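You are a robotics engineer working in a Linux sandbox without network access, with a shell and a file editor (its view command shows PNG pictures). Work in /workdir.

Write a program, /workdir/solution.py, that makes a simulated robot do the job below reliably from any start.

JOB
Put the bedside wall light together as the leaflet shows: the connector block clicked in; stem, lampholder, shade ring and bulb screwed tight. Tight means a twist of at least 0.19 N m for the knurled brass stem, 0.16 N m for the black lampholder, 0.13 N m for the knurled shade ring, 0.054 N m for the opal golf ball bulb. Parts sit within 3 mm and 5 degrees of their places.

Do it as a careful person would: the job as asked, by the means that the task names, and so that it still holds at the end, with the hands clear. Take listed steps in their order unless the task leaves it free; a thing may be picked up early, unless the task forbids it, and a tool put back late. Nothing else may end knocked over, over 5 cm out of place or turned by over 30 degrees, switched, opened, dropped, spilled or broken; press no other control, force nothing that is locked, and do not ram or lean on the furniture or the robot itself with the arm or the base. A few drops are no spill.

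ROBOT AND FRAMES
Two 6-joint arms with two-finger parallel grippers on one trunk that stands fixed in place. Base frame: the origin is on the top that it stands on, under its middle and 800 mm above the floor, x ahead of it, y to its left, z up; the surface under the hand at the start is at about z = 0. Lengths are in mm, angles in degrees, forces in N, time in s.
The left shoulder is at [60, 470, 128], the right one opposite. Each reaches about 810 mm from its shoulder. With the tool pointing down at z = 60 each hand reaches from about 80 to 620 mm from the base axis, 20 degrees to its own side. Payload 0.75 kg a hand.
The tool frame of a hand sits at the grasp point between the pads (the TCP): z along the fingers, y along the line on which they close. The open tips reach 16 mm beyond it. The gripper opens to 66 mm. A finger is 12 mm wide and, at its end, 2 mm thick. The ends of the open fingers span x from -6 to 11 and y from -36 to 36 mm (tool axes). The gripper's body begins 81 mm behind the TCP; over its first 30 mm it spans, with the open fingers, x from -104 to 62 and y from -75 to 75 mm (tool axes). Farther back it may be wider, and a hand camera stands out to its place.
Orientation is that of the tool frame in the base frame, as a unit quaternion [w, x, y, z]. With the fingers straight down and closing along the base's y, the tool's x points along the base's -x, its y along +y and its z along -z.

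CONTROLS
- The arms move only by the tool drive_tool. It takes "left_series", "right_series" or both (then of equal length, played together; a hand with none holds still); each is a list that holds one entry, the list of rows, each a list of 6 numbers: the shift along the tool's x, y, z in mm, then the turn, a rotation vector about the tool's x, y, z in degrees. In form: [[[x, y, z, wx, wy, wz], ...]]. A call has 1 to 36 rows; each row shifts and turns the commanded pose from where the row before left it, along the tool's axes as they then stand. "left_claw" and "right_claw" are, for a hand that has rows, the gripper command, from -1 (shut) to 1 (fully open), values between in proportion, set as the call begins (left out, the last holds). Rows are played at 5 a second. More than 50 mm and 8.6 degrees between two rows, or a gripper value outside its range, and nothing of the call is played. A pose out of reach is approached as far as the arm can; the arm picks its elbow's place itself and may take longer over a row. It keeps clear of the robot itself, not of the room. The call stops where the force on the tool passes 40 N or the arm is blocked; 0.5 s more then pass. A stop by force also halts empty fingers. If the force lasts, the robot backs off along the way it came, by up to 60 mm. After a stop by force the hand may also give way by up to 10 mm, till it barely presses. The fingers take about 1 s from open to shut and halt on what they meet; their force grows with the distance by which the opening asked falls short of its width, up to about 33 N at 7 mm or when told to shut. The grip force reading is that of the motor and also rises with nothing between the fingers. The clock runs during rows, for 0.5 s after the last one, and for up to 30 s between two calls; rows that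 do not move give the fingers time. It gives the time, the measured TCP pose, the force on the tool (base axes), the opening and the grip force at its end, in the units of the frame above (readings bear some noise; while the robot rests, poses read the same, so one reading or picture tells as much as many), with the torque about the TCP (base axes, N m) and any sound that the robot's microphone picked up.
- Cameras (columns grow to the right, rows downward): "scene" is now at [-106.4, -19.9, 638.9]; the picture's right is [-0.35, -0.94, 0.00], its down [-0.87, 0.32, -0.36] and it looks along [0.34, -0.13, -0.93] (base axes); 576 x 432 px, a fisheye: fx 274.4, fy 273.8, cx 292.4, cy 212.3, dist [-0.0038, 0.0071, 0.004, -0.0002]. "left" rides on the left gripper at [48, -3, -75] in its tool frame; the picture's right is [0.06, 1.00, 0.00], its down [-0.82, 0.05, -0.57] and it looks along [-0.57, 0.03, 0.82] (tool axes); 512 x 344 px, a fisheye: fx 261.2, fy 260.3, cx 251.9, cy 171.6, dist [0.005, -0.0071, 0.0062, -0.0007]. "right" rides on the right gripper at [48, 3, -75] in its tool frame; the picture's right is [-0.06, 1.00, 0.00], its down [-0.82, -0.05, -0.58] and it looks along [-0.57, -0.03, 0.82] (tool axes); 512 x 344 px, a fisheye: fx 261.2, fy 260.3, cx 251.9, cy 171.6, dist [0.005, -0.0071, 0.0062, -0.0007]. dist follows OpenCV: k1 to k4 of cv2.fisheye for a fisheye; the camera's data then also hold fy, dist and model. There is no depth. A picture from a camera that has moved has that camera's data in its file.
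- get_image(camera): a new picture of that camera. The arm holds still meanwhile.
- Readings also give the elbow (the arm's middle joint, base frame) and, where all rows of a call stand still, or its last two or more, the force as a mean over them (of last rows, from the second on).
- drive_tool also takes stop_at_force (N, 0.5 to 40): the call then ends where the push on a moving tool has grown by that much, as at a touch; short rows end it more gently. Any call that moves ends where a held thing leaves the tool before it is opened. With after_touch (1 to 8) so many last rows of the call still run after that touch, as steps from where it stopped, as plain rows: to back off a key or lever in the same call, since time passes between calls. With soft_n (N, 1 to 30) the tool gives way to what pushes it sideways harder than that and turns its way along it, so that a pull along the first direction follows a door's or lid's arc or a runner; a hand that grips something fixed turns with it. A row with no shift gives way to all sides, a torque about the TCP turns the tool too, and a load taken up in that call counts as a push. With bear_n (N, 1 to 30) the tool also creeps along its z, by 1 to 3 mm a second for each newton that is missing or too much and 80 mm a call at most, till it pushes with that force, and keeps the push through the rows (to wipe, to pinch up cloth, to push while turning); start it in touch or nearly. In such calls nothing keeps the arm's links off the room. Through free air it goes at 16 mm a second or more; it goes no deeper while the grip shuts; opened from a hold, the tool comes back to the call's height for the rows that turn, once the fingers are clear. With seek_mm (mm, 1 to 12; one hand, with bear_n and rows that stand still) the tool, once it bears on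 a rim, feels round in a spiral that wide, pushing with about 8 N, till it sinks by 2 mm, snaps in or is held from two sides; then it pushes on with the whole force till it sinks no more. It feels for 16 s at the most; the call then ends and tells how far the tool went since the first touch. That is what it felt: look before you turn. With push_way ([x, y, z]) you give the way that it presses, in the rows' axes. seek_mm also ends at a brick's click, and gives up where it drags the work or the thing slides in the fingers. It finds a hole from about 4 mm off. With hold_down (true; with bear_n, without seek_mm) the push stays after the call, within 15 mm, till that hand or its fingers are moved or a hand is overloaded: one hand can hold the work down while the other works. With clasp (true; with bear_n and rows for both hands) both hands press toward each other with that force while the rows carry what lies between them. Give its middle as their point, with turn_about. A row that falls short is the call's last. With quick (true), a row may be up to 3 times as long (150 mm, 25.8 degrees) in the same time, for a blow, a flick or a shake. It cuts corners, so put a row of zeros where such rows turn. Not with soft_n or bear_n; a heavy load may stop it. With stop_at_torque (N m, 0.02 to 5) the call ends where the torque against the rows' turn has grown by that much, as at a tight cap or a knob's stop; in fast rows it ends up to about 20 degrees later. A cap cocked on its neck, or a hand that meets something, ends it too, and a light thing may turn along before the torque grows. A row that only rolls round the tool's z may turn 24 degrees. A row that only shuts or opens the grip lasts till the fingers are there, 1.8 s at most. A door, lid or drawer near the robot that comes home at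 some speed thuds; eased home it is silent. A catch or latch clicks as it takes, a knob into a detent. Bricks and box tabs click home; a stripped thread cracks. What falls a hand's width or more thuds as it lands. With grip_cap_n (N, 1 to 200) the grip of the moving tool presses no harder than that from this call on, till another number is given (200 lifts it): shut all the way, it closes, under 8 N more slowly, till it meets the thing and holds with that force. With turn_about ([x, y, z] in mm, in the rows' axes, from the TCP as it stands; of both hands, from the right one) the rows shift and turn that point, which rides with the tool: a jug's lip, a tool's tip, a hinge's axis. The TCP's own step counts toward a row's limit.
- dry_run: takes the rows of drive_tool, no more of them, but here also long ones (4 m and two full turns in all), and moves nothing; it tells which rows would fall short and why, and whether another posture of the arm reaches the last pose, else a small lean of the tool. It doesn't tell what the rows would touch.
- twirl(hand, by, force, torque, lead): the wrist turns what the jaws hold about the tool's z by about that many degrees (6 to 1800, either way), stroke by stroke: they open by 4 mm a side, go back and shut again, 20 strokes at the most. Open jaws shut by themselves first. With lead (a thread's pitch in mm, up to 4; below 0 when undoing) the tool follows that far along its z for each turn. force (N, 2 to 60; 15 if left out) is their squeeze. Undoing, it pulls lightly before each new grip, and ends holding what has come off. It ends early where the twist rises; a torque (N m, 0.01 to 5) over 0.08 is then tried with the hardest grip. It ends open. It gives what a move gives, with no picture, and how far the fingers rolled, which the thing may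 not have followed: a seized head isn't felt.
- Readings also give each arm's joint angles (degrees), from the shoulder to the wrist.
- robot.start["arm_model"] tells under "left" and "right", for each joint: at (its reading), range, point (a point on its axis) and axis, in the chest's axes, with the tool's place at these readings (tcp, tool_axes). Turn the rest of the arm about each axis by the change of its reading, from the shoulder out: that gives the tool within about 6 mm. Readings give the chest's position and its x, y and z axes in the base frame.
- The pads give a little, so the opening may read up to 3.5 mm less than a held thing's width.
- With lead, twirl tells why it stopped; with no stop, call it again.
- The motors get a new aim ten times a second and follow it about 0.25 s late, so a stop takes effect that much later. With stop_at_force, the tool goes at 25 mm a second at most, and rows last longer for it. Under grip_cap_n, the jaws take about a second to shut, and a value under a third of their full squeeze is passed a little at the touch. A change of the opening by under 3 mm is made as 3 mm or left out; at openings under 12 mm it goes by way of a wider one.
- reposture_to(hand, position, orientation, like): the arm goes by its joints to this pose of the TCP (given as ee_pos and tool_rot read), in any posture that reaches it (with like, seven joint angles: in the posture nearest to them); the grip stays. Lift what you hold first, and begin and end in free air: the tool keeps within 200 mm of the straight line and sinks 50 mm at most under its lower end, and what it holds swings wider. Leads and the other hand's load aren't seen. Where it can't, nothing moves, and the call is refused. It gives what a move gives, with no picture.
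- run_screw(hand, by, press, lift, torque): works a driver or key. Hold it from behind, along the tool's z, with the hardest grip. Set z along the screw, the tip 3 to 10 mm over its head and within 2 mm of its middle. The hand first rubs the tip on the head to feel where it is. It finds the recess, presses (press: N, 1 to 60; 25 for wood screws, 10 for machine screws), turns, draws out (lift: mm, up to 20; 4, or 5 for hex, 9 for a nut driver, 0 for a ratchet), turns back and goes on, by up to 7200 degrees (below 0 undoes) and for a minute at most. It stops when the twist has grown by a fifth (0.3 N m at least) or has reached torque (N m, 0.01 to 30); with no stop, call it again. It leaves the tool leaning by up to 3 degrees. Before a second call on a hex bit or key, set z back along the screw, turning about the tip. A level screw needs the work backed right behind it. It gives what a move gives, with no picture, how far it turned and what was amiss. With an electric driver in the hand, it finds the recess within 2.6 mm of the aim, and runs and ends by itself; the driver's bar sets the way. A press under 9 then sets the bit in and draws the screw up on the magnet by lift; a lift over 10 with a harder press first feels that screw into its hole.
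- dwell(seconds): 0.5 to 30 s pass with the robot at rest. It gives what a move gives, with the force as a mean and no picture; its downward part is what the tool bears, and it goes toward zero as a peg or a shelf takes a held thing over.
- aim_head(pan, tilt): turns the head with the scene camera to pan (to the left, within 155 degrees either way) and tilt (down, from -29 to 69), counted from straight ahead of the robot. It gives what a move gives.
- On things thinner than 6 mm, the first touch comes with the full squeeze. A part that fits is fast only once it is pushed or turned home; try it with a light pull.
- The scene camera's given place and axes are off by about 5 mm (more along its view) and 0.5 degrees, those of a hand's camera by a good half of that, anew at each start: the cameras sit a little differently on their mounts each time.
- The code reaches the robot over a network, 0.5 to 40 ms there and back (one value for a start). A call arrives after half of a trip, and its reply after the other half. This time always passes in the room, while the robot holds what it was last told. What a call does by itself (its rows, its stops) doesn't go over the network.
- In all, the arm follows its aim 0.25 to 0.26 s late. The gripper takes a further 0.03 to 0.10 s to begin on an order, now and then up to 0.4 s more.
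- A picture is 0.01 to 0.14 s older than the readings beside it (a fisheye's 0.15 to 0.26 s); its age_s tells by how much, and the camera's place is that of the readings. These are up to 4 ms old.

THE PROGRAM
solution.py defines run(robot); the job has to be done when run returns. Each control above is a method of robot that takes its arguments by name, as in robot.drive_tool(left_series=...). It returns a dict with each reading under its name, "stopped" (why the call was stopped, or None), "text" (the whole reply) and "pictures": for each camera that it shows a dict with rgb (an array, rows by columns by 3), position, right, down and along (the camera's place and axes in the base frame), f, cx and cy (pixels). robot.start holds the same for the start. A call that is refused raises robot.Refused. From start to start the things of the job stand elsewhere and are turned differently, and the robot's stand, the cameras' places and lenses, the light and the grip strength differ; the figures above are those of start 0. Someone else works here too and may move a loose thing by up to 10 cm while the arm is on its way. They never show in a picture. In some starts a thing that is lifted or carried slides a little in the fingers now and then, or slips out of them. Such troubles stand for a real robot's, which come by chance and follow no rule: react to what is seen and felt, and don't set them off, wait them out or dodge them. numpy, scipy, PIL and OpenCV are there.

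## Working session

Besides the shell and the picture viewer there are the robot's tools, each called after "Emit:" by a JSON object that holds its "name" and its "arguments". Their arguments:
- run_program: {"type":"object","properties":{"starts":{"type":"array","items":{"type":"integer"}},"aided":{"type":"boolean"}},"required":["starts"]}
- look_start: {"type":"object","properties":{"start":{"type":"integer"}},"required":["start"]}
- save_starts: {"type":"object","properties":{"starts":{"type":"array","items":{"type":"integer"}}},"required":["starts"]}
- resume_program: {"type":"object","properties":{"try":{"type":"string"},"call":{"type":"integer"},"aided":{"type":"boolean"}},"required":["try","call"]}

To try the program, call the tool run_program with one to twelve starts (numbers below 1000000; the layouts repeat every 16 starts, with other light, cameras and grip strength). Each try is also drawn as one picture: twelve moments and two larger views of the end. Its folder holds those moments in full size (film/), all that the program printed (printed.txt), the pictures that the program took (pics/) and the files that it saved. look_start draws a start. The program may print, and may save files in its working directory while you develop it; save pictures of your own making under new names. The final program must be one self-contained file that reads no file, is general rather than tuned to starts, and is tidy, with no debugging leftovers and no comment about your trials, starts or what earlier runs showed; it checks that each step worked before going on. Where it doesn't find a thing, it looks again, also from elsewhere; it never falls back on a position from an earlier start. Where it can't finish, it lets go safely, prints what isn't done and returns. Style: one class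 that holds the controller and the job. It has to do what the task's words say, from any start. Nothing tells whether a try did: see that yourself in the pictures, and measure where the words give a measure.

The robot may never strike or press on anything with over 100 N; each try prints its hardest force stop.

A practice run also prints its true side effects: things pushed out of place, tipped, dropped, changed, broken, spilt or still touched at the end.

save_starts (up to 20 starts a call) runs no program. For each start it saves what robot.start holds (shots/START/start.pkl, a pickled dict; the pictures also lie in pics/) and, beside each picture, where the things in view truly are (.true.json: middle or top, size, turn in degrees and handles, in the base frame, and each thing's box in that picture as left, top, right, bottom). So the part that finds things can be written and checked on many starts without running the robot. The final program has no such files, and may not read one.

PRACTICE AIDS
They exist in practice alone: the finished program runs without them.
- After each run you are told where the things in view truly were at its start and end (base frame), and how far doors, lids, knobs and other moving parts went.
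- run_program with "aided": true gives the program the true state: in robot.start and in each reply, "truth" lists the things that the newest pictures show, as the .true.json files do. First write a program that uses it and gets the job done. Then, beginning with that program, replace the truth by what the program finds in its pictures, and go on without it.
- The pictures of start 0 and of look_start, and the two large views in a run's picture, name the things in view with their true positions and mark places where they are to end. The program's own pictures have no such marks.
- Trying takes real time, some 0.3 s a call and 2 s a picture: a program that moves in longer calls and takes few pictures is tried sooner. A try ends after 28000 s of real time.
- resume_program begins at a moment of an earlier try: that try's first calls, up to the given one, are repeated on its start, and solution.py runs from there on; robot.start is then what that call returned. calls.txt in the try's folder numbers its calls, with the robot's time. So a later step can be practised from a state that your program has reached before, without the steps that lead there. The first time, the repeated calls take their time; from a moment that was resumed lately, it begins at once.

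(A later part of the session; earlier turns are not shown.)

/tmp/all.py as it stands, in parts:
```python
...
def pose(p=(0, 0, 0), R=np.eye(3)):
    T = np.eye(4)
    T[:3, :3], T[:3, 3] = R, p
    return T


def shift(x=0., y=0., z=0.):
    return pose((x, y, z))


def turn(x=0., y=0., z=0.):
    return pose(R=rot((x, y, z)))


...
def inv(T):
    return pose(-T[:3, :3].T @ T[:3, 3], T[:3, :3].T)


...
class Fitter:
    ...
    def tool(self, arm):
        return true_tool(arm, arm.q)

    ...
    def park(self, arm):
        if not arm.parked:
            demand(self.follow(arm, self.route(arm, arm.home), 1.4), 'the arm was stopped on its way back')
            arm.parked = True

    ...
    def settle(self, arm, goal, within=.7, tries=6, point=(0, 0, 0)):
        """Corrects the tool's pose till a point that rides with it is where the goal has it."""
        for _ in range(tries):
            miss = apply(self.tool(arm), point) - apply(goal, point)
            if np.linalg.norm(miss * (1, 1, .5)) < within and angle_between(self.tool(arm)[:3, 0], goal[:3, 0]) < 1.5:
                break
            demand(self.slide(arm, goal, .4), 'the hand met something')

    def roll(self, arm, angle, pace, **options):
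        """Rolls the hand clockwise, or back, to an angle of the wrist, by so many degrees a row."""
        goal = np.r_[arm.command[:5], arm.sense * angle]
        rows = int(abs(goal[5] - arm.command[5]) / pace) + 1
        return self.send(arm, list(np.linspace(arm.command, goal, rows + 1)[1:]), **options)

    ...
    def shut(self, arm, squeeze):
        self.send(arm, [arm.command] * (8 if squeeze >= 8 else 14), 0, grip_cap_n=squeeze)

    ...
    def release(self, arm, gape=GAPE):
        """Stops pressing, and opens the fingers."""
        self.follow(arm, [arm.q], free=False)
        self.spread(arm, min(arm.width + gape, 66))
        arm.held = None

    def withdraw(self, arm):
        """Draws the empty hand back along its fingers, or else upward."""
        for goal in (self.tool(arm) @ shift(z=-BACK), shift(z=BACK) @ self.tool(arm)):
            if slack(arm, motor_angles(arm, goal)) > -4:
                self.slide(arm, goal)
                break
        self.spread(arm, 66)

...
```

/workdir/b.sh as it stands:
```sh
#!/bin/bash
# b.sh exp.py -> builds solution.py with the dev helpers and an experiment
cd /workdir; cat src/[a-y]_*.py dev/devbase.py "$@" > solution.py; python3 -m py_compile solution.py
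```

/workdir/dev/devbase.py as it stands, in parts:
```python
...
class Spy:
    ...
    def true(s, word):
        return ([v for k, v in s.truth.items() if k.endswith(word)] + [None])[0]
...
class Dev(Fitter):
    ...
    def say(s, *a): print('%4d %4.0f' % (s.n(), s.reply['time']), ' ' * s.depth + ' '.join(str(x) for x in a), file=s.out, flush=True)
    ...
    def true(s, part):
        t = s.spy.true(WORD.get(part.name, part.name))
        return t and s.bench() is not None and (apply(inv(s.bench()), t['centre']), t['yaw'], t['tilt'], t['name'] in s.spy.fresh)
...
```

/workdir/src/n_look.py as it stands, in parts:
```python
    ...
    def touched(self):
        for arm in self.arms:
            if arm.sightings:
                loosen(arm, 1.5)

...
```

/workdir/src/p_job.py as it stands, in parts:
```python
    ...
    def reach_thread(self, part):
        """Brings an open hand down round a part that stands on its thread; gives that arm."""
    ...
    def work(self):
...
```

```bash
cd /workdir; sed -n 38,75p src/o_handle.py; grep -n -E "PROBE|!!|roll to|stroke" runs/025_start0/log.txt | tail -62 | cut -c1-220
```

```text
            cost, spun = self.best_spin(move, part, T, rise)
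            if spun is not None:
                kept.append(altered(move, cost=move.cost + cost, poses=move.poses + [spun]))
        return sorted(kept, key=lambda move: move.cost)

    def free_places(self, part, rests):
        """Poses on the board with room round them, the nearest to the lamp's near side first."""
        bodies = self.bodies(part) + [(BENCH[1:] + FIXTURES, np.eye(4))]
        places = sorted(product((-105, -85, -50, 0, 50, 90), range(-300, 301, 25)),
                        key=lambda p: np.hypot(p[0] + 105, .6 * (p[1] - self.arms[0].base[1, 3])))
        for (x, y), rest in product(places, rests):
            for yaw in (90, 0, 180, 270) if any(rest) else (90,):
                T = resting(part, rest, yaw, x, y, MAT_TOP)
                balls = move_balls(T, part.balls)
                if on_board(*balls[:, :2].T, 12).all() and gap(balls, bodies) > 20:
                    yield T

    def choose_move(self, part):
        """The next move for a part: onto the lamp, or else to a place from where that can be done."""
        fitters = self.narrow(self.moves(part.holds), part, part.seat, part.entry + HOVER)
        demand(fitters, 'no hand can bring it to its seat')
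        for move in self.narrow(fitters, part, part.pose)[:1]:
            return altered(move, start=move.poses[1], end=move.poses[0], final=True)
        lying = [rest for rest in part.rests + part.odd if any(rest) and 180 not in rest][:1]
        for gape in (GAPE, GAPE / 2):
            takers, found = self.narrow(self.moves(part.holds + part.spare, gape), part, part.pose)[:8], []
            for rests, ready in ((part.rests[:1], True), (lying, False)) if takers else ():
                for T in islice(self.free_places(part, rests), 60):
                    later = self.narrow(fitters[:4], part, T) if ready else fitters
                    found += [altered(move, cost=move.cost + later[0].cost)
                              for move in (self.narrow(takers, part, T)[:1] if later else ())]
                    if len(found) >= 6:
                        break
                if found:
                    move = min(found, key=lambda move: move.cost)
                    return altered(move, start=move.poses[0], end=move.poses[1], final=False)
        raise RuntimeError('no hand can take it from where it lies')

107: 499 1031 PROBE before 0.13 (array([  0.0,   0.0, 129.0]), 178.0, 0, True)
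109: 501 1033  !! stopped in row 4 (right hand): the torque grew by the amount asked; the commanded pose is now the measured one | None
110: 501 1034    roll to -137.6 at -164.5 tw -0.07
112: 501 1034 PROBE 0.13 True roll -164.5273788662605
118: 506 1042 PROBE before 0.16 (array([  0.0,   0.0, 129.0]), 179.0, 0, True)
120: 508 1044  !! stopped in row 7 (right hand): the torque grew by the amount asked; the commanded pose is now the measured one | None
121: 508 1047    roll to -137.0 at -161.8 tw -0.02
123: 508 1047 PROBE 0.16 True roll -161.7994915726003
129: 513 1054 PROBE before 0.19 (array([  0.0,   0.0, 129.0]), 177.0, 0, True)
131: 515 1056  !! stopped in row 9 (right hand): the torque grew by the amount asked; the commanded pose is now the measured one | None
132: 515 1060    roll to -137.0 at -160.2 tw -0.07
134: 515 1060 PROBE 0.19 True roll -160.17356517908428
140: 520 1067 PROBE before 0.23 (array([  0.0,   0.0, 129.0]), 176.0, 0, True)
142: 522 1069  !! stopped in row 14 (right hand): the torque grew by the amount asked; the commanded pose is now the measured one | None
143: 522 1074    roll to -137.0 at -157.0 tw -0.11
145: 522 1074 PROBE 0.23 True roll -156.97436092935303
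151: 530 1085 PROBE before 0.28 (array([  0.0,   0.0, 129.0]), 174.0, 0, True)
153: 532 1087  !! stopped in row 8 (right hand): the torque grew by the amount asked; the commanded pose is now the measured one | None
154: 532 1090    roll to -136.9 at -161.4 tw -0.23
156: 532 1090 PROBE 0.28 True roll -161.3751132695752
162: 537 1097 PROBE after (array([  0.0,   0.0, 129.0]), 171.0, 0, True)
235: 594 1219    !! stopped in row 3 (right hand): the held thing left the tool; the commanded pose is now the measured one | None
236: 595 1229   - stroke False [r [ -0.6  -1.5 191.2] t0 r164 o41.9 F[-0.9 -1.4  0.4] tw0.01] 
242: 605 1250   - stroke False [r [ -1.1  -0.7 194.0] t0 r165 o43.4 F[ 3.0  7.3 -0.3] tw0.03] 
248: 615 1271   - stroke False [r [ -1.5  -1.4 191.3] t0 r80 o43.4 F[2.0 4.3 0.7] tw0.03] 
254: 626 1286    !! stopped in row 31 (right hand): the torque grew by the amount asked; the commanded pose is now the measured one | None
255: 626 1294   - stroke True [r [ -0.7  -0.5 187.6] t0 r39 o43.1 F[2.2 4.6 3.4] tw-0.10] 
262: 637 1310    !! stopped in row 19 (right hand): the torque grew by the amount asked; the commanded pose is now the measured one | None
263: 637 1316      roll to -137.0 at -152.8 tw -0.04
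288: 658 1361 PROBE before 0.04 (array([  0.0,   0.0, 169.0]), -71.0, 0, True)
290: 660 1363  !! stopped in row 3 (right hand): the torque grew by the amount asked; the commanded pose is now the measured one | None
291: 660 1364    roll to -136.9 at -165.0 tw -0.00
293: 660 1364 PROBE 0.04 True roll -164.985957190295
299: 669 1376 PROBE before 0.055 (array([  0.0,   0.0, 169.0]), -72.0, 0, True)
301: 671 1378  !! stopped in row 3 (right hand): the torque grew by the amount asked; the commanded pose is now the measured one | None
302: 671 1379    roll to -136.9 at -164.9 tw -0.00
304: 671 1379 PROBE 0.055 True roll -164.88875413285578
310: 680 1391 PROBE before 0.07 (array([  1.0,   0.0, 169.0]), -72.0, 0, True)
312: 682 1393  !! stopped in row 3 (right hand): the torque grew by the amount asked; the commanded pose is now the measured one | None
313: 682 1394    roll to -136.8 at -164.7 tw -0.06
315: 682 1394 PROBE 0.07 True roll -164.6801666151682
321: 687 1402 PROBE before 0.085 (array([  0.0,   0.0, 169.0]), -72.0, 0, True)
323: 689 1404  !! stopped in row 3 (right hand): the torque grew by the amount asked; the commanded pose is now the measured one | None
324: 689 1405    roll to -137.0 at -165.0 tw 0.01
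326: 689 1405 PROBE 0.085 True roll -164.97209552277937
332: 694 1412 PROBE before 0.1 (array([  0.0,   0.0, 169.0]), -72.0, 0, True)
334: 696 1414  !! stopped in row 3 (right hand): the torque grew by the amount asked; the commanded pose is now the measured one | None
335: 696 1416    roll to -137.0 at -164.8 tw -0.02
337: 696 1416 PROBE 0.1 True roll -164.79432438023014
343: 705 1428 PROBE before 0.13 (array([  0.0,   0.0, 169.0]), -72.0, 0, True)
345: 707 1430  !! stopped in row 4 (right hand): the torque grew by the amount asked; the commanded pose is now the measured one | None
346: 707 1431    roll to -137.2 at -164.8 tw -0.02
348: 707 1431 PROBE 0.13 True roll -164.78694844043696
354: 712 1438 PROBE before 0.17 (array([  0.0,   0.0, 169.0]), -72.0, 0, True)
356: 714 1441  !! stopped in row 4 (right hand): the torque grew by the amount asked; the commanded pose is now the measured one | None
357: 714 1442    roll to -137.0 at -164.8 tw -0.01
359: 714 1442 PROBE 0.17 True roll -164.79603462926752
365: 719 1449 PROBE before 0.22 (array([  0.0,   0.0, 169.0]), -73.0, 0, True)
367: 721 1451  !! stopped in row 4 (right hand): the torque grew by the amount asked; the commanded pose is now the measured one | None
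368: 721 1453    roll to -137.0 at -164.7 tw -0.04
370: 721 1453 PROBE 0.22 True roll -164.70670965692713
376: 726 1460 PROBE after (array([  0.0,   0.0, 169.0]), -73.0, 0, True)
```

```bash
cd /workdir; ls runs/024_start0 runs/024_start0/film; grep -n -E "!!|roll to|stroke" runs/024_start0/log.txt | tail -22 | cut -c1-200; cat runs/024_start0/printed.txt | tail -5; ls shots/0 shots/0/pics; python3 -c "
import json
d=json.load(open('shots/0/pics/000_scene.true.json'))
for t in (d['things'] if isinstance(d,dict) else d): print({k:v for k,v in t.items() if k!='box'})
" | cut -c1-260
```

```text
runs/024_start0:
calls.txt
film
film.png
log.pkl
log.txt
pics
printed.txt
solution.py

runs/024_start0/film:
00_741s.png
01_781s.png
02_821s.png
03_865s.png
04_914s.png
05_973s.png
06_973s.png
07_1012s.png
08_1066s.png
09_1123s.png
10_1183s.png
11_1240s.png
67: 447  902    - stroke False [r [ -0.4  -1.5 148.8] t0 r164 o41.9 F[3.3 6.6 0.2] tw0.01] 
73: 456  922    - stroke False [r [ -0.0   0.2 149.2] t0 r164 o41.5 F[-2.4 -4.6  1.4] tw0.03] 
79: 466  949    - stroke False [r [ -0.7  -2.0 148.6] t0 r80 o41.5 F[1.1 1.8 0.3] tw0.03] 
85: 474  961     !! stopped in row 36 (right hand): the torque grew by the amount asked; the commanded pose is now the measured one | None
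86: 474  973    - stroke True [r [ -1.1  -0.0 143.7] t0 r70 o41.2 F[2.9 5.9 6.1] tw-0.10] 
93: 483  987     !! stopped in row 11 (right hand): the torque grew by the amount asked; the commanded pose is now the measured one | None
94: 483  992       roll to -137.0 at -158.3 tw 0.03
191: 557 1133   - stroke False [r [ -1.0  -1.4 197.0] t0 r165 o43.7 F[ 0.4  1.1 -1.8] tw0.05] 
197: 566 1156   - stroke False [r [  1.3  -0.4 190.1] t0 r165 o41.9 F[ 1.2  3.4 -4.8] tw0.02] 
203: 575 1183   - stroke False [r [ -1.8  -0.4 194.7] t1 r80 o44.0 F[-1.1 -1.2 -0.8] tw0.02] 
209: 583 1194    !! stopped in row 33 (right hand): the torque grew by the amount asked; the commanded pose is now the measured one | None
210: 583 1204   - stroke True [r [  0.7  -2.1 189.9] t0 r48 o43.4 F[0.5 5.1 0.4] tw-0.08] 
217: 591 1216    !! stopped in row 7 (right hand): the torque grew by the amount asked; the commanded pose is now the measured one | None
218: 591 1219      roll to -137.8 at -161.7 tw -0.06
lampholder: fitted
shade: fitted
shade ring: fitted
bulb: fitted
The wall light is put together.
shots/0:
pics
start.pkl

shots/0/pics:
000_left.json
000_left.png
000_left.true.json
000_right.json
000_right.png
000_right.true.json
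000_scene.json
000_scene.png
000_scene.true.json
{'name': 'brass wall light cover', 'centre': [245.0, 200.0, 25.0], 'size': [120.0, 56.0, 26.0], 'yaw': -90.0, 'tilt': 0, 'foot_top_z': [12.0, 38.0]}
{'name': 'brass lampholder cup', 'centre': [325.0, 123.0, 20.0], 'size': [44.0, 44.0, 16.0], 'yaw': -23.0, 'tilt': 0, 'foot_top_z': [12.0, 28.0]}
{'name': 'enamel dish shade', 'centre': [305.0, -205.0, 25.0], 'size': [140.0, 140.0, 25.0], 'yaw': -90.0, 'tilt': 0, 'foot_top_z': [12.0, 37.0]}
{'name': 'lever connector block', 'centre': [151.0, 187.0, 19.0], 'size': [24.0, 18.0, 14.0], 'yaw': -117.0, 'tilt': 0, 'foot_top_z': [12.0, 26.0]}
{'name': 'knurled brass stem', 'centre': [154.0, 0.0, 25.0], 'size': [25.0, 25.0, 55.0], 'yaw': -1.0, 'tilt': 90, 'foot_top_z': [12.0, 37.0]}
{'name': 'black lampholder', 'centre': [361.0, 205.0, 31.0], 'size': [40.0, 40.0, 50.0], 'yaw': 139.0, 'tilt': 102, 'foot_top_z': [6.0, 56.0]}
{'name': 'knurled shade ring', 'centre': [261.0, -323.0, 19.0], 'size': [43.0, 43.0, 13.0], 'yaw': -8.0, 'tilt': 0, 'foot_top_z': [12.0, 25.0]}
{'name': 'opal golf ball bulb', 'centre': [370.0, -323.0, 30.0], 'size': [45.0, 45.0, 76.0], 'yaw': 170.0, 'tilt': 75, 'foot_top_z': [-4.0, 64.0]}
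{'name': 'arbor press ram', 'centre': [475.0, -330.0, 190.0], 'moves': 'slides', 'axis': [0.0, 0.0, -1.0], 'now': -0.0, 'shut_open': [0.0, 40.0]}
{'name': 'fluted dowel', 'centre': [475.0, -330.0, 82.0], 'moves': 'slides', 'axis': [0.0, 0.0, -1.0], 'now': 0.0, 'shut_open': [0.0, 25.0]}
{'name': 'arbor press lever', 'centre': [525.0, -378.0, 308.0], 'handles': [[542.0, -380.0, 410.0]], 'moves': 'turns', 'axis': [0.0, -1.0, 0.0], 'pivot': [510.0, -380.0, 215.0], 'now': -0.0, 'shut_open': [0.0, 100.0]}
{'name': 'oak wall light pattress', 'centre': [260.0, -10.0, 40.0], 'size': [160.0, 90.0, 56.0], 'yaw': -90.0, 'tilt': 0, 'foot_top_z': [12.0, 68.0]}
{'name': 'dowel joint block', 'centre': [475.0, -330.0, 50.0], 'size': [60.0, 60.0, 40.0], 'yaw': -90.0, 'tilt': 0, 'foot_top_z': [30.0, 70.0]}
{'name': 'wall kit board', 'centre': [260.0, -10.0, 14.0], 'size': [720.0, 280.0, 28.0], 'yaw': -90.0, 'tilt': 0, 'foot_top_z': [0.0, 28.0]}
{'name': 'bedside wall light leaflet', 'centre': [524.0, 12.0, 133.0], 'size': [420.0, 193.0, 265.0], 'yaw': -90.0, 'tilt': 0, 'foot_top_z': [0.0, 265.0]}
{'name': 'glue gun switch', 'centre': [250.0, -620.0, 149.0], 'handles': [[254.0, -628.0, 155.0]], 'moves': 'turns', 'axis': [0.87, 0.5, 0.0], 'pivot': [250.0, -620.0, 146.0], 'now': -8.0, 'shut_open': [-8.0, 8.0]}
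```

```bash
cd /workdir; cat > dev/x_bulb.py <<'E'

def probe(d, part):
    arm = d.reach_thread(part)
    d.release(arm, 12); d.roll(arm, 0, 20); d.settle(arm, shift(z=part.pose[2, 3]) @ part.thread.hold.tool @ inv(turn(z=0)) if 0 else d.tool(arm), .8, 1); d.shut(arm, part.squeeze)
    def go(way, t, pace=.4):
        for _ in range(6):
            free = d.roll(arm, arm.sense * arm.command[5] + way * 35 * pace, pace, stop_at_torque=t)
            if not free or way < 0: break
        d.say('PROBE', way, t, 'free' if free else 'stop', 'roll %.1f tw %.2f' % (arm.sense * arm.q[5], arm.twist)); return free
    for t in (.02, .035, .05, .07, .09, .12, .16, .2, .3):
        if go(-1, t): break
    go(-1, .3, 1.)
    for t in (.02, .03, .04, .055, .07, .09, .12, .16): go(1, t)
    d.release(arm, 12); d.withdraw(arm); d.touched(); d.park(arm)
def main(d):
    d.work()
    if d.parts[-1].fitted: probe(d, d.parts[-1])
Dev.fails = 6
E
./b.sh dev/x_bulb.py
```

```text
(no output)
```

Emit:
{"name": "run_program", "arguments": {"starts": [1,2,3,4,5,6,7,13], "aided": true}}

```text
start 1: the program ran to its end; ended at 1428 s after 687 calls; force stops 0; side effects: none; picture: runs/026_start1/film.png
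truly, at the start (base frame, mm): brass wall light cover middle [295.0, 150.0, 25.0], turned -90.0 degrees; brass lampholder cup middle [414.0, -69.0, 20.0], turned -148.0 degrees; enamel dish shade middle [355.0, -255.0, 25.0], turned -90.0 degrees; lever connector block middle [237.0, 212.0, 19.0], turned 155.0 degrees; knurled brass stem middle [236.0, 155.0, 25.0], turned 102.0 degrees; black lampholder middle [414.0, 156.0, 31.0], turned -85.0 degrees; knurled shade ring middle [228.0, -149.0, 19.0], turned -91.0 degrees; opal golf ball bulb middle [317.0, -378.0, 30.0], turned -152.0 degrees; arbor press ram middle [525.0, -380.0, 190.0], slid to -0.0 (shut 0.0, open 40.0); arbor press lever middle [575.0, -428.0, 308.0], turned to -0.0 degrees (shut 0.0, open 100.0); fluted dowel middle [525.0, -380.0, 82.0], slid to 0.0 (shut 0.0, open 25.0); dowel joint block middle [525.0, -380.0, 50.0], turned -90.0 degrees; glue gun switch middle [300.0, -670.0, 149.0], turned to -8.0 degrees (shut -8.0, open 8.0); glue gun trigger middle [291.0, -654.0, 85.0], slid to -0.0 (shut 0.0, open 12.0); drill driver chuck middle [387.0, 360.0, 208.0], turned to -0.0 degrees (shut 0.0, open 360.0); oak wall light pattress middle [310.0, -60.0, 40.0], turned -90.0 degrees
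truly, at the end (base frame, mm): brass wall light cover middle [310.0, -62.0, 43.0], turned 89.0 degrees; enamel dish shade middle [311.0, -61.0, 132.0], turned -56.0 degrees; knurled brass stem middle [310.0, -61.0, 83.0], turned 174.0 degrees; black lampholder middle [310.0, -61.0, 124.0], turned -28.0 degrees; knurled shade ring middle [310.0, -61.0, 129.0], turned 76.0 degrees; opal golf ball bulb middle [310.0, -61.0, 169.0], turned -121.0 degrees; drill driver chuck middle [387.0, 360.0, 208.0], turned to -0.0 degrees (shut 0.0, open 360.0); opened caulk cartridge middle [309.0, 447.0, 29.0], turned -94.0 degrees; oak wall light pattress middle [310.0, -61.0, 40.0], turned -90.0 degrees; wall kit board middle [310.0, -60.0, 14.0], turned -90.0 degrees
truly, parts that move: arbor press ram slides from 0 (shut) to 40 (open) mm: -0 at the start, -0 to -0 on the way, -0 at the end; arbor press lever turns from 0 (shut) to 100 (open) degrees: -0 at the start, -0 to -0 on the way, -0 at the end; fluted dowel slides from 0 (shut) to 25 (open) mm: 0 at the start, 0 to 0 on the way, 0 at the end; glue gun switch turns from -8 (shut) to 8 (open) degrees: -8 at the start, -8 to -8 on the way, -8 at the end; glue gun trigger slides from 0 (shut) to 12 (open) mm: -0 at the start, -0 to -0 on the way, -0 at the end; drill driver chuck turns from 0 (shut) to 360 (open) degrees: -0 at the start, -0 to -0 on the way, -0 at the end; drill driver trigger slides from 0 (shut) to 8 (open) mm: -0 at the start, -0 to -0 on the way, -0 at the end; laser level switch turns from -8 (shut) to 8 (open) degrees: -8 at the start, -8 to -8 on the way, -8 at the end
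connector block: fitted
brass cover: fitted
stem: fitted
cup: fitted
lampholder: fitted
shade: it has been moved
shade: fitted
shade ring: fitted
bulb: fitted
The wall light is put together.

start 2: the program ran to its end; ended at 1400 s after 646 calls; force stops 0; side effects: none; picture: runs/026_start2/film.png
truly, at the start (base frame, mm): brass wall light cover middle [295.0, 150.0, 25.0], turned -90.0 degrees; brass lampholder cup middle [398.0, 4.0, 20.0], turned -92.0 degrees; enamel dish shade middle [355.0, -255.0, 25.0], turned -90.0 degrees; lever connector block middle [211.0, -12.0, 19.0], turned 98.0 degrees; knurled brass stem middle [219.0, 193.0, 25.0], turned -166.0 degrees; black lampholder middle [425.0, 195.0, 31.0], turned 27.0 degrees; knurled shade ring middle [238.0, -213.0, 19.0], turned -166.0 degrees; opal golf ball bulb middle [411.0, -391.0, 30.0], turned 53.0 degrees; drill driver chuck middle [387.0, 360.0, 208.0], turned to -0.0 degrees (shut 0.0, open 360.0); oak wall light pattress middle [310.0, -60.0, 40.0], turned -90.0 degrees; wall kit board middle [310.0, -60.0, 14.0], turned -90.0 degrees; drill driver trigger middle [482.0, 360.0, 160.0], slid to -0.0 (shut 0.0, open 8.0); drill driver direction switch middle [512.0, 356.0, 175.0], slid to 0.0 (shut 0.0, open 8.0); drill driver middle [495.0, 360.0, 144.0], turned 90.0 degrees; arbor press ram middle [525.0, -380.0, 190.0], slid to -0.0 (shut 0.0, open 40.0); laser level switch middle [590.0, 250.0, 88.0], turned to -8.0 degrees (shut -8.0, open 8.0)
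truly, at the end (base frame, mm): brass wall light cover middle [310.0, -60.0, 43.0], turned 90.0 degrees; brass lampholder cup middle [310.0, -61.0, 104.0], turned 139.0 degrees; enamel dish shade middle [310.0, -61.0, 132.0], turned 79.0 degrees; knurled brass stem middle [309.0, -61.0, 83.0], turned 35.0 degrees; black lampholder middle [309.0, -61.0, 124.0], turned 146.0 degrees; knurled shade ring middle [309.0, -61.0, 129.0], turned 30.0 degrees; opal golf ball bulb middle [309.0, -61.0, 169.0], turned -123.0 degrees; drill driver chuck middle [387.0, 360.0, 208.0], turned to -0.0 degrees (shut 0.0, open 360.0); oak wall light pattress middle [309.0, -61.0, 40.0], turned -90.0 degrees; wall kit board middle [310.0, -60.0, 14.0], turned -90.0 degrees
truly, parts that move: drill driver chuck turns from 0 (shut) to 360 (open) degrees: -0 at the start, -0 to -0 on the way, -0 at the end; drill driver trigger slides from 0 (shut) to 8 (open) mm: -0 at the start, -0 to -0 on the way, -0 at the end; drill driver direction switch slides from 0 (shut) to 8 (open) mm: 0 at the start, 0 to 0 on the way, 0 at the end; arbor press ram slides from 0 (shut) to 40 (open) mm: -0 at the start, -0 to -0 on the way, -0 at the end; laser level switch turns from -8 (shut) to 8 (open) degrees: -8 at the start, -8 to -8 on the way, -8 at the end; drill driver battery release button slides from 0 (shut) to 4 (open) mm: -0 at the start, -0 to -0 on the way, -0 at the end; glue gun switch turns from -8 (shut) to 8 (open) degrees: -8 at the start, -8 to -8 on the way, -8 at the end; glue gun trigger slides from 0 (shut) to 12 (open) mm: -0 at the start, -0 to -0 on the way, -0 at the end
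connector block: fitted
brass cover: fitted
stem: fitted
cup: fitted
lampholder: fitted
shade: fitted
shade ring: fitted
bulb: fitted
The wall light is put together.

start 3: the program ran to its end; ended at 765 s after 402 calls; force stops 0; side effects: none; picture: runs/026_start3/film.png
truly, at the start (base frame, mm): brass wall light cover middle [257.0, 160.0, 25.0], turned 98.0 degrees; brass lampholder cup middle [335.0, 150.0, 20.0], turned -90.0 degrees; enamel dish shade middle [305.0, -205.0, 25.0], turned -90.0 degrees; lever connector block middle [172.0, 269.0, 19.0], turned -147.0 degrees; knurled brass stem middle [189.0, 205.0, 25.0], turned 11.0 degrees; black lampholder middle [357.0, 209.0, 31.0], turned -57.0 degrees; knurled shade ring middle [180.0, -170.0, 19.0], turned -90.0 degrees; opal golf ball bulb middle [395.0, -330.0, 35.0], turned 123.0 degrees; arbor press ram middle [475.0, -330.0, 190.0], slid to -0.0 (shut 0.0, open 40.0); oak wall light pattress middle [260.0, -10.0, 40.0], turned -90.0 degrees; wall kit board middle [260.0, -10.0, 14.0], turned -90.0 degrees; drill driver chuck middle [337.0, 410.0, 208.0], turned to -0.0 degrees (shut 0.0, open 360.0); bedside wall light leaflet middle [536.0, -14.0, 133.0], turned -92.0 degrees; laser level switch middle [540.0, 300.0, 88.0], turned to -8.0 degrees (shut -8.0, open 8.0); drill driver trigger middle [432.0, 410.0, 160.0], slid to -0.0 (shut 0.0, open 8.0); arbor press lever middle [525.0, -378.0, 308.0], turned to -0.0 degrees (shut 0.0, open 100.0)
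truly, at the end (base frame, mm): brass wall light cover middle [258.0, -7.0, 43.0], turned 90.0 degrees; brass lampholder cup middle [334.0, 151.0, 20.0], turned -90.0 degrees; enamel dish shade middle [304.0, -204.0, 25.0], turned -90.0 degrees; knurled brass stem middle [258.0, -7.0, 83.0], turned -54.0 degrees; black lampholder middle [360.0, 212.0, 31.0], turned -14.0 degrees; knurled shade ring middle [179.0, -169.0, 19.0], turned -90.0 degrees; opal golf ball bulb middle [395.0, -329.0, 35.0], turned 128.0 degrees; drill driver chuck middle [337.0, 410.0, 208.0], turned to -0.0 degrees (shut 0.0, open 360.0); glue gun switch middle [250.0, -620.0, 149.0], turned to -8.0 degrees (shut -8.0, open 8.0); oak wall light pattress middle [258.0, -7.0, 40.0], turned -90.0 degrees; wall kit board middle [259.0, -8.0, 14.0], turned -90.0 degrees; glue gun middle [236.0, -596.0, 73.0], turned -150.0 degrees
truly, parts that move: arbor press ram slides from 0 (shut) to 40 (open) mm: -0 at the start, -0 to -0 on the way, -0 at the end; drill driver chuck turns from 0 (shut) to 360 (open) degrees: -0 at the start, -0 to -0 on the way, -0 at the end; laser level switch turns from -8 (shut) to 8 (open) degrees: -8 at the start, -8 to -8 on the way, -8 at the end; drill driver trigger slides from 0 (shut) to 8 (open) mm: -0 at the start, -0 to -0 on the way, -0 at the end; arbor press lever turns from 0 (shut) to 100 (open) degrees: -0 at the start, -0 to -0 on the way, -0 at the end; drill driver direction switch slides from 0 (shut) to 8 (open) mm: 0 at the start, 0 to 0 on the way, 0 at the end; glue gun switch turns from -8 (shut) to 8 (open) degrees: -8 at the start, -8 to -8 on the way, -8 at the end; drill driver battery release button slides from 0 (shut) to 4 (open) mm: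 -0 at the start, -0 to -0 on the way, -0 at the end
connector block: fitted
brass cover: fitted
stem: it is nowhere to be seen
stem: it is nowhere to be seen
stem: it is nowhere to be seen
stem: it is nowhere to be seen
stem: it is nowhere to be seen
stem: it is nowhere to be seen
Stopped: dev: too many setbacks.
Not done: stem, cup, lampholder, shade, shade ring, bulb.

start 4: the program ran to its end; ended at 1284 s after 574 calls; force stops 0; side effects: none; picture: runs/026_start4/film.png
truly, at the start (base frame, mm): brass wall light cover middle [268.0, 207.0, 25.0], turned 162.0 degrees; brass lampholder cup middle [364.0, -47.0, 20.0], turned 162.0 degrees; enamel dish shade middle [305.0, -205.0, 25.0], turned -90.0 degrees; lever connector block middle [176.0, 15.0, 19.0], turned 170.0 degrees; knurled brass stem middle [175.0, 225.0, 40.0], turned -90.0 degrees; black lampholder middle [266.0, 98.0, 31.0], turned -25.0 degrees; knurled shade ring middle [143.0, -162.0, 19.0], turned 24.0 degrees; opal golf ball bulb middle [393.0, -331.0, 36.0], turned -165.0 degrees; drill driver chuck middle [337.0, 410.0, 208.0], turned to -0.0 degrees (shut 0.0, open 360.0); oak wall light pattress middle [260.0, -10.0, 40.0], turned -90.0 degrees; drill driver trigger middle [432.0, 410.0, 160.0], slid to -0.0 (shut 0.0, open 8.0); drill driver direction switch middle [462.0, 406.0, 175.0], slid to 0.0 (shut 0.0, open 8.0); drill driver middle [445.0, 410.0, 144.0], turned 90.0 degrees; wall kit board middle [260.0, -10.0, 14.0], turned -90.0 degrees; laser level switch middle [540.0, 300.0, 88.0], turned to -8.0 degrees (shut -8.0, open 8.0); bedside wall light leaflet middle [528.0, 4.0, 133.0], turned -87.0 degrees
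truly, at the end (base frame, mm): brass wall light cover middle [261.0, -12.0, 43.0], turned 89.0 degrees; enamel dish shade middle [259.0, -11.0, 132.0], turned 95.0 degrees; knurled brass stem middle [260.0, -11.0, 83.0], turned 53.0 degrees; black lampholder middle [260.0, -11.0, 124.0], turned -87.0 degrees; knurled shade ring middle [260.0, -11.0, 129.0], turned 175.0 degrees; opal golf ball bulb middle [260.0, -11.0, 169.0], turned -65.0 degrees; drill driver chuck middle [337.0, 410.0, 208.0], turned to -0.0 degrees (shut 0.0, open 360.0); oak wall light pattress middle [260.0, -11.0, 40.0], turned -91.0 degrees; wall kit board middle [260.0, -10.0, 14.0], turned -90.0 degrees; glue gun switch middle [250.0, -620.0, 149.0], turned to -8.0 degrees (shut -8.0, open 8.0); glue gun trigger middle [241.0, -604.0, 85.0], slid to -0.0 (shut 0.0, open 12.0); drill driver trigger middle [432.0, 410.0, 160.0], slid to -0.0 (shut 0.0, open 8.0)
truly, parts that move: drill driver chuck turns from 0 (shut) to 360 (open) degrees: -0 at the start, -0 to -0 on the way, -0 at the end; drill driver trigger slides from 0 (shut) to 8 (open) mm: -0 at the start, -0 to -0 on the way, -0 at the end; drill driver direction switch slides from 0 (shut) to 8 (open) mm: 0 at the start, 0 to 0 on the way, 0 at the end; laser level switch turns from -8 (shut) to 8 (open) degrees: -8 at the start, -8 to -8 on the way, -8 at the end; drill driver battery release button slides from 0 (shut) to 4 (open) mm: -0 at the start, -0 to -0 on the way, -0 at the end; arbor press ram slides from 0 (shut) to 40 (open) mm: -0 at the start, -0 to -0 on the way, -0 at the end; glue gun trigger slides from 0 (shut) to 12 (open) mm: -0 at the start, -0 to -0 on the way, -0 at the end; arbor press lever turns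 from 0 (shut) to 100 (open) degrees: -0 at the start, -0 to -0 on the way, -0 at the end
connector block: fitted
brass cover: fitted
stem: fitted
cup: fitted
lampholder: fitted
shade: fitted
shade ring: fitted
bulb: fitted
The wall light is put together.

start 5: the program ran to its end; ended at 1476 s after 692 calls; force stops 0; side effects: none; picture: runs/026_start5/film.png
truly, at the start (base frame, mm): brass wall light cover middle [306.0, 285.0, 25.0], turned -84.0 degrees; brass lampholder cup middle [377.0, 217.0, 20.0], turned -7.0 degrees; enamel dish shade middle [355.0, -105.0, 25.0], turned -90.0 degrees; lever connector block middle [206.0, 187.0, 19.0], turned -164.0 degrees; knurled brass stem middle [229.0, 271.0, 25.0], turned 144.0 degrees; black lampholder middle [429.0, 350.0, 31.0], turned 45.0 degrees; knurled shade ring middle [230.0, -70.0, 19.0], turned -90.0 degrees; opal golf ball bulb middle [444.0, -395.0, 18.0], turned 140.0 degrees; drill driver chuck middle [387.0, 510.0, 208.0], turned to -0.0 degrees (shut 0.0, open 360.0); oak wall light pattress middle [310.0, 90.0, 40.0], turned -90.0 degrees; wall kit board middle [310.0, 90.0, 14.0], turned -90.0 degrees; drill driver trigger middle [482.0, 510.0, 160.0], slid to -0.0 (shut 0.0, open 8.0); drill driver direction switch middle [512.0, 506.0, 175.0], slid to 0.0 (shut 0.0, open 8.0); drill driver middle [495.0, 510.0, 144.0], turned 90.0 degrees; bedside wall light leaflet middle [563.0, 88.0, 133.0], turned -89.0 degrees; laser level switch middle [590.0, 400.0, 88.0], turned to -8.0 degrees (shut -8.0, open 8.0)
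truly, at the end (base frame, mm): brass wall light cover middle [310.0, 92.0, 43.0], turned -90.0 degrees; brass lampholder cup middle [310.0, 92.0, 104.0], turned -30.0 degrees; enamel dish shade middle [309.0, 92.0, 132.0], turned -60.0 degrees; knurled brass stem middle [309.0, 92.0, 83.0], turned -10.0 degrees; black lampholder middle [309.0, 92.0, 124.0], turned -20.0 degrees; knurled shade ring middle [309.0, 92.0, 129.0], turned 79.0 degrees; opal golf ball bulb middle [309.0, 92.0, 169.0], turned 50.0 degrees; glue gun switch middle [300.0, -520.0, 149.0], turned to -8.0 degrees (shut -8.0, open 8.0); glue gun trigger middle [291.0, -504.0, 85.0], slid to -0.0 (shut 0.0, open 12.0); glue gun middle [286.0, -496.0, 73.0], turned -150.0 degrees; oak wall light pattress middle [309.0, 92.0, 40.0], turned -90.0 degrees; wall kit board middle [309.0, 91.0, 14.0], turned -90.0 degrees
truly, parts that move: drill driver chuck turns from 0 (shut) to 360 (open) degrees: -0 at the start, -0 to -0 on the way, -0 at the end; drill driver trigger slides from 0 (shut) to 8 (open) mm: -0 at the start, -0 to -0 on the way, -0 at the end; drill driver direction switch slides from 0 (shut) to 8 (open) mm: 0 at the start, 0 to 0 on the way, 0 at the end; laser level switch turns from -8 (shut) to 8 (open) degrees: -8 at the start, -8 to -8 on the way, -8 at the end; drill driver battery release button slides from 0 (shut) to 4 (open) mm: -0 at the start, -0 to -0 on the way, -0 at the end; glue gun switch turns from -8 (shut) to 8 (open) degrees: -8 at the start, -8 to -8 on the way, -8 at the end; glue gun trigger slides from 0 (shut) to 12 (open) mm: -0 at the start, -0 to -0 on the way, -0 at the end; arbor press ram slides from 0 (shut) to 40 (open) mm: -0 at the start, -0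 to -0 on the way, -0 at the end
connector block: fitted
brass cover: fitted
stem: fitted
cup: fitted
lampholder: fitted
shade: it has been moved
shade: fitted
shade ring: fitted
bulb: fitted
The wall light is put together.

start 6: the program ran to its end; ended at 1520 s after 745 calls; force stops 0; side effects: none; picture: runs/026_start6/film.png
truly, at the start (base frame, mm): brass wall light cover middle [245.0, 200.0, 25.0], turned -90.0 degrees; brass lampholder cup middle [367.0, 92.0, 20.0], turned 90.0 degrees; enamel dish shade middle [305.0, -205.0, 25.0], turned -90.0 degrees; lever connector block middle [158.0, 21.0, 19.0], turned 0.0 degrees; knurled brass stem middle [184.0, -33.0, 25.0], turned -107.0 degrees; black lampholder middle [324.0, 199.0, 31.0], turned -129.0 degrees; knurled shade ring middle [116.0, -153.0, 17.0], turned -110.0 degrees; opal golf ball bulb middle [390.0, -375.0, 35.0], turned 145.0 degrees; arbor press ram middle [475.0, -330.0, 190.0], slid to -0.0 (shut 0.0, open 40.0); fluted dowel middle [475.0, -330.0, 82.0], slid to 0.0 (shut 0.0, open 25.0); dowel joint block middle [475.0, -330.0, 50.0], turned -90.0 degrees; oak wall light pattress middle [260.0, -10.0, 40.0], turned -90.0 degrees; arbor press lever middle [525.0, -378.0, 308.0], turned to -0.0 degrees (shut 0.0, open 100.0); bedside wall light leaflet middle [528.0, -26.0, 133.0], turned -88.0 degrees; wall kit board middle [260.0, -10.0, 14.0], turned -90.0 degrees; laser level switch middle [540.0, 300.0, 88.0], turned to -8.0 degrees (shut -8.0, open 8.0)
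truly, at the end (base frame, mm): brass wall light cover middle [261.0, -9.0, 43.0], turned -91.0 degrees; enamel dish shade middle [260.0, -10.0, 132.0], turned 96.0 degrees; black lampholder middle [260.0, -8.0, 124.0], turned -85.0 degrees; knurled shade ring middle [260.0, -8.0, 129.0], turned -74.0 degrees; opal golf ball bulb middle [228.0, -1.0, 148.0], turned -15.0 degrees; drill driver chuck middle [337.0, 410.0, 208.0], turned to -0.0 degrees (shut 0.0, open 360.0); oak wall light pattress middle [260.0, -8.0, 40.0], turned -90.0 degrees; wall kit board middle [260.0, -9.0, 14.0], turned -90.0 degrees; glue gun switch middle [250.0, -620.0, 149.0], turned to -8.0 degrees (shut -8.0, open 8.0); drill driver trigger middle [432.0, 410.0, 160.0], slid to -0.0 (shut 0.0, open 8.0)
truly, parts that move: arbor press ram slides from 0 (shut) to 40 (open) mm: -0 at the start, -0 to -0 on the way, -0 at the end; fluted dowel slides from 0 (shut) to 25 (open) mm: 0 at the start, 0 to 0 on the way, 0 at the end; arbor press lever turns from 0 (shut) to 100 (open) degrees: -0 at the start, -0 to -0 on the way, -0 at the end; laser level switch turns from -8 (shut) to 8 (open) degrees: -8 at the start, -8 to -8 on the way, -8 at the end; drill driver trigger slides from 0 (shut) to 8 (open) mm: -0 at the start, -0 to -0 on the way, -0 at the end; glue gun switch turns from -8 (shut) to 8 (open) degrees: -8 at the start, -8 to -8 on the way, -8 at the end; drill driver battery release button slides from 0 (shut) to 4 (open) mm: -0 at the start, -0 to -0 on the way, -0 at the end; drill driver chuck turns from 0 (shut) to 360 (open) degrees: -0 at the start, -0 to -0 on the way, -0 at the end
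connector block: fitted
brass cover: fitted
stem: it is no longer on its thread
stem: fitted
cup: the fingers met something
cup: fitted
lampholder: fitted
shade: it has been moved
shade: fitted
shade ring: fitted
bulb: it is nowhere to be seen
bulb: it is nowhere to be seen
bulb: it is nowhere to be seen
Stopped: dev: too many setbacks.
Not done: bulb.

start 7: the program ran to its end; ended at 1474 s after 701 calls; force stops 1, the hardest at 40 N; side effects: none; picture: runs/026_start7/film.png
truly, at the start (base frame, mm): brass wall light cover middle [253.0, 237.0, 25.0], turned -75.0 degrees; brass lampholder cup middle [253.0, 114.0, 20.0], turned 41.0 degrees; enamel dish shade middle [305.0, -205.0, 25.0], turned -90.0 degrees; lever connector block middle [183.0, -55.0, 19.0], turned 6.0 degrees; knurled brass stem middle [162.0, 205.0, 25.0], turned 67.0 degrees; black lampholder middle [345.0, -57.0, 31.0], turned -65.0 degrees; knurled shade ring middle [114.0, -157.0, 16.0], turned -120.0 degrees; opal golf ball bulb middle [292.0, -316.0, 30.0], turned 56.0 degrees; oak wall light pattress middle [260.0, -10.0, 40.0], turned -90.0 degrees; drill driver chuck middle [337.0, 410.0, 208.0], turned to -0.0 degrees (shut 0.0, open 360.0); wall kit board middle [260.0, -10.0, 14.0], turned -90.0 degrees; bedside wall light leaflet middle [535.0, -6.0, 133.0], turned -89.0 degrees; drill driver trigger middle [432.0, 410.0, 160.0], slid to -0.0 (shut 0.0, open 8.0); drill driver direction switch middle [462.0, 406.0, 175.0], slid to 0.0 (shut 0.0, open 8.0); drill driver middle [445.0, 410.0, 144.0], turned 90.0 degrees; laser level middle [529.0, 300.0, 43.0], turned -90.0 degrees
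truly, at the end (base frame, mm): brass wall light cover middle [259.0, -10.0, 43.0], turned -90.0 degrees; enamel dish shade middle [261.0, -10.0, 132.0], turned 84.0 degrees; knurled brass stem middle [260.0, -10.0, 83.0], turned -143.0 degrees; black lampholder middle [260.0, -10.0, 124.0], turned -45.0 degrees; knurled shade ring middle [260.0, -10.0, 129.0], turned -83.0 degrees; opal golf ball bulb middle [260.0, -10.0, 169.0], turned -69.0 degrees; drill driver chuck middle [337.0, 410.0, 208.0], turned to -0.0 degrees (shut 0.0, open 360.0); glue gun switch middle [250.0, -620.0, 149.0], turned to -8.0 degrees (shut -8.0, open 8.0); oak wall light pattress middle [260.0, -10.0, 40.0], turned -90.0 degrees; wall kit board middle [260.0, -9.0, 14.0], turned -90.0 degrees
truly, parts that move: drill driver chuck turns from 0 (shut) to 360 (open) degrees: -0 at the start, -0 to -0 on the way, -0 at the end; drill driver trigger slides from 0 (shut) to 8 (open) mm: -0 at the start, -0 to -0 on the way, -0 at the end; drill driver direction switch slides from 0 (shut) to 8 (open) mm: 0 at the start, 0 to 0 on the way, 0 at the end; drill driver battery release button slides from 0 (shut) to 4 (open) mm: -0 at the start, -0 to -0 on the way, -0 at the end; arbor press ram slides from 0 (shut) to 40 (open) mm: -0 at the start, -0 to -0 on the way, -0 at the end; glue gun trigger slides from 0 (shut) to 12 (open) mm: -0 at the start, -0 to -0 on the way, -0 at the end; arbor press lever turns from 0 (shut) to 100 (open) degrees: -0 at the start, -0 to -0 on the way, -0 at the end; glue gun switch turns from -8 (shut) to 8 (open) degrees: -8 at the start, -8 to -8 on the way, -8 at the end
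connector block: fitted
brass cover: fitted
stem: fitted
cup: fitted
lampholder: fitted
shade: fitted
shade ring: fitted
bulb: fitted
The wall light is put together.

start 13: the program ran to its end; ended at 1387 s after 618 calls; force stops 0; side effects: none; picture: runs/026_start13/film.png
truly, at the start (base frame, mm): brass wall light cover middle [305.0, 283.0, 25.0], turned -114.0 degrees; brass lampholder cup middle [398.0, 99.0, 20.0], turned -119.0 degrees; enamel dish shade middle [355.0, -105.0, 25.0], turned -90.0 degrees; lever connector block middle [213.0, 373.0, 19.0], turned 155.0 degrees; knurled brass stem middle [221.0, 303.0, 25.0], turned 166.0 degrees; black lampholder middle [397.0, 276.0, 31.0], turned 143.0 degrees; knurled shade ring middle [216.0, 1.0, 19.0], turned -179.0 degrees; opal golf ball bulb middle [333.0, -413.0, 18.0], turned 149.0 degrees; drill driver chuck middle [387.0, 510.0, 208.0], turned to -0.0 degrees (shut 0.0, open 360.0); oak wall light pattress middle [310.0, 90.0, 40.0], turned -90.0 degrees; wall kit board middle [310.0, 90.0, 14.0], turned -90.0 degrees; drill driver trigger middle [482.0, 510.0, 160.0], slid to -0.0 (shut 0.0, open 8.0); drill driver direction switch middle [512.0, 506.0, 175.0], slid to 0.0 (shut 0.0, open 8.0); drill driver middle [495.0, 510.0, 144.0], turned 90.0 degrees; laser level switch middle [590.0, 400.0, 88.0], turned to -8.0 degrees (shut -8.0, open 8.0); bedside wall light leaflet middle [560.0, 90.0, 133.0], turned -90.0 degrees
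truly, at the end (base frame, mm): brass wall light cover middle [309.0, 90.0, 43.0], turned -90.0 degrees; enamel dish shade middle [310.0, 91.0, 132.0], turned -37.0 degrees; knurled brass stem middle [310.0, 90.0, 83.0], turned -24.0 degrees; black lampholder middle [310.0, 90.0, 124.0], turned -46.0 degrees; knurled shade ring middle [310.0, 90.0, 129.0], turned 86.0 degrees; opal golf ball bulb middle [310.0, 90.0, 169.0], turned 62.0 degrees; glue gun switch middle [300.0, -520.0, 149.0], turned to -8.0 degrees (shut -8.0, open 8.0); glue gun trigger middle [291.0, -504.0, 85.0], slid to -0.0 (shut 0.0, open 12.0); oak wall light pattress middle [310.0, 90.0, 40.0], turned -90.0 degrees; glue gun middle [286.0, -496.0, 73.0], turned -150.0 degrees; wall kit board middle [310.0, 90.0, 14.0], turned -90.0 degrees
truly, parts that move: drill driver chuck turns from 0 (shut) to 360 (open) degrees: -0 at the start, -0 to -0 on the way, -0 at the end; drill driver trigger slides from 0 (shut) to 8 (open) mm: -0 at the start, -0 to -0 on the way, -0 at the end; drill driver direction switch slides from 0 (shut) to 8 (open) mm: 0 at the start, 0 to 0 on the way, 0 at the end; laser level switch turns from -8 (shut) to 8 (open) degrees: -8 at the start, -8 to -8 on the way, -8 at the end; drill driver battery release button slides from 0 (shut) to 4 (open) mm: -0 at the start, -0 to -0 on the way, -0 at the end; glue gun switch turns from -8 (shut) to 8 (open) degrees: -8 at the start, -8 to -8 on the way, -8 at the end; glue gun trigger slides from 0 (shut) to 12 (open) mm: -0 at the start, -0 to -0 on the way, -0 at the end; arbor press ram slides from 0 (shut) to 40 (open) mm: -0 at the start, -0 to -0 on the way, -0 at the end
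connector block: fitted
brass cover: fitted
stem: fitted
cup: fitted
lampholder: fitted
shade: fitted
shade ring: fitted
bulb: fitted
The wall light is put together.
```

```bash
cd /workdir; for s in 1 2 4 5 7 13; do echo "== $s"; grep PROBE runs/026_start$s/log.txt | awk '{printf "%s/%s:%s%s ", $4,$5,substr($6,1,1),$8}'; echo; tail -1 runs/026_start$s/log.txt; done; for s in 1 2 3 4 5 6 7 13; do echo "== $s"; grep -E "XX|REFUSED|!!" runs/026_start$s/log.txt | grep -v "torque grew" | cut -c1-200 | sed -E 's/ +/ /g'; done
```

```text
== 1
-1/0.02:s-0.1 -1/0.035:s-0.5 -1/0.05:s-0.9 -1/0.07:f-14.4 -1/0.3:f-49.4 1/0.02:s-8.2 1/0.03:s-7.7 1/0.04:s-7.5 1/0.055:s-5.8 1/0.07:s-1.9 1/0.09:s4.1 1/0.12:s10.3 1/0.16:s10.7 
 687 1428 cpu 69.140135738
== 2
-1/0.02:s-0.4 -1/0.035:s-0.6 -1/0.05:s-0.9 -1/0.07:f-14.2 -1/0.3:f-49.3 1/0.02:s7.0 1/0.03:s7.0 1/0.04:s7.1 1/0.055:s7.3 1/0.07:s7.4 1/0.09:s7.5 1/0.12:s7.7 1/0.16:s8.1 
 646 1400 cpu 68.91241021600001
== 4
-1/0.02:s-0.5 -1/0.035:s-0.7 -1/0.05:s-1.0 -1/0.07:s-1.6 -1/0.09:f-14.7 -1/0.3:f-49.8 1/0.02:s-0.2 1/0.03:s-0.1 1/0.04:s0.0 1/0.055:s0.2 1/0.07:s0.3 1/0.09:s0.5 1/0.12:s0.6 1/0.16:s1.0 
 574 1284 cpu 65.275853695
== 5
-1/0.02:s-0.1 -1/0.035:s-0.4 -1/0.05:s-0.9 -1/0.07:s-1.4 -1/0.09:f-15.0 -1/0.3:f-49.7 1/0.02:s-1.6 1/0.03:s-1.5 1/0.04:s-1.4 1/0.055:s-1.2 1/0.07:s-1.0 1/0.09:s-0.8 1/0.12:s-0.6 1/0.16:s0.1 
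 692 1476 cpu 83.207847742
== 7
-1/0.02:s-0.3 -1/0.035:s-0.5 -1/0.05:s-0.9 -1/0.07:s-1.3 -1/0.09:f-14.5 -1/0.3:f-50.0 1/0.02:s5.8 1/0.03:s5.9 1/0.04:s6.0 1/0.055:s6.1 1/0.07:s6.2 1/0.09:s6.4 1/0.12:s6.5 1/0.16:s6.9 
 701 1474 cpu 79.776339291
== 13
-1/0.02:s-0.3 -1/0.035:s-0.7 -1/0.05:s-1.0 -1/0.07:s-1.5 -1/0.09:f-14.4 -1/0.3:f-49.8 1/0.02:s-10.1 1/0.03:s-9.7 1/0.04:s-9.2 1/0.055:s-1.9 1/0.07:s-1.3 1/0.09:s7.3 1/0.12:s7.6 1/0.16:s7.8 
 618 1387 cpu 73.267931969
== 1
 58 124 !! None | snap
 426 839 XX confirm it has been moved [r [ -75.6 -140.5 64.4] t58 r50 o66.0 F[0.6 2.2 2.8] tw-0.01]
== 2
 61 129 !! None | snap
== 3
 56 119 !! None | snap
 247 510 XX find it is nowhere to be seen
 277 559 XX find it is nowhere to be seen
 307 607 XX find it is nowhere to be seen
 337 656 XX find it is nowhere to be seen
 367 704 XX find it is nowhere to be seen
 401 762 XX find it is nowhere to be seen
 401 762 XX recover dev: too many setbacks
== 4
 57 123 !! None | snap
== 5
 59 125 !! None | snap
 400 833 XX confirm it has been moved [r [ -52.5 -135.8 61.8] t58 r32 o66.1 F[ 0.7 -0.7 1.8] tw0.00]
== 6
 85 167 !! None | snap
 250 513 XX regrip it is no longer on its thread [r [ 0.2 0.4 92.6] t0 r-165 o29.0 F[1.6 3.0 1.3] tw-0.00]
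 302 619 XX pick the fingers met something
 454 940 XX confirm it has been moved [r [ -46.5 -122.0 66.4] t58 r-130 o65.8 F[0.0 1.4 2.3] tw0.04]
 676 1384 XX find it is nowhere to be seen
 709 1448 XX find it is nowhere to be seen
 744 1516 XX find it is nowhere to be seen
 744 1516 XX recover dev: too many setbacks
== 7
 112 197 !! stopped in row 5 (right hand): the force on the tool passed its limit at 40 N (the readings are from after the stop); the commanded pose is now the measured one | None
 143 246 !! None | snap
== 13
 57 122 !! None | snap
```

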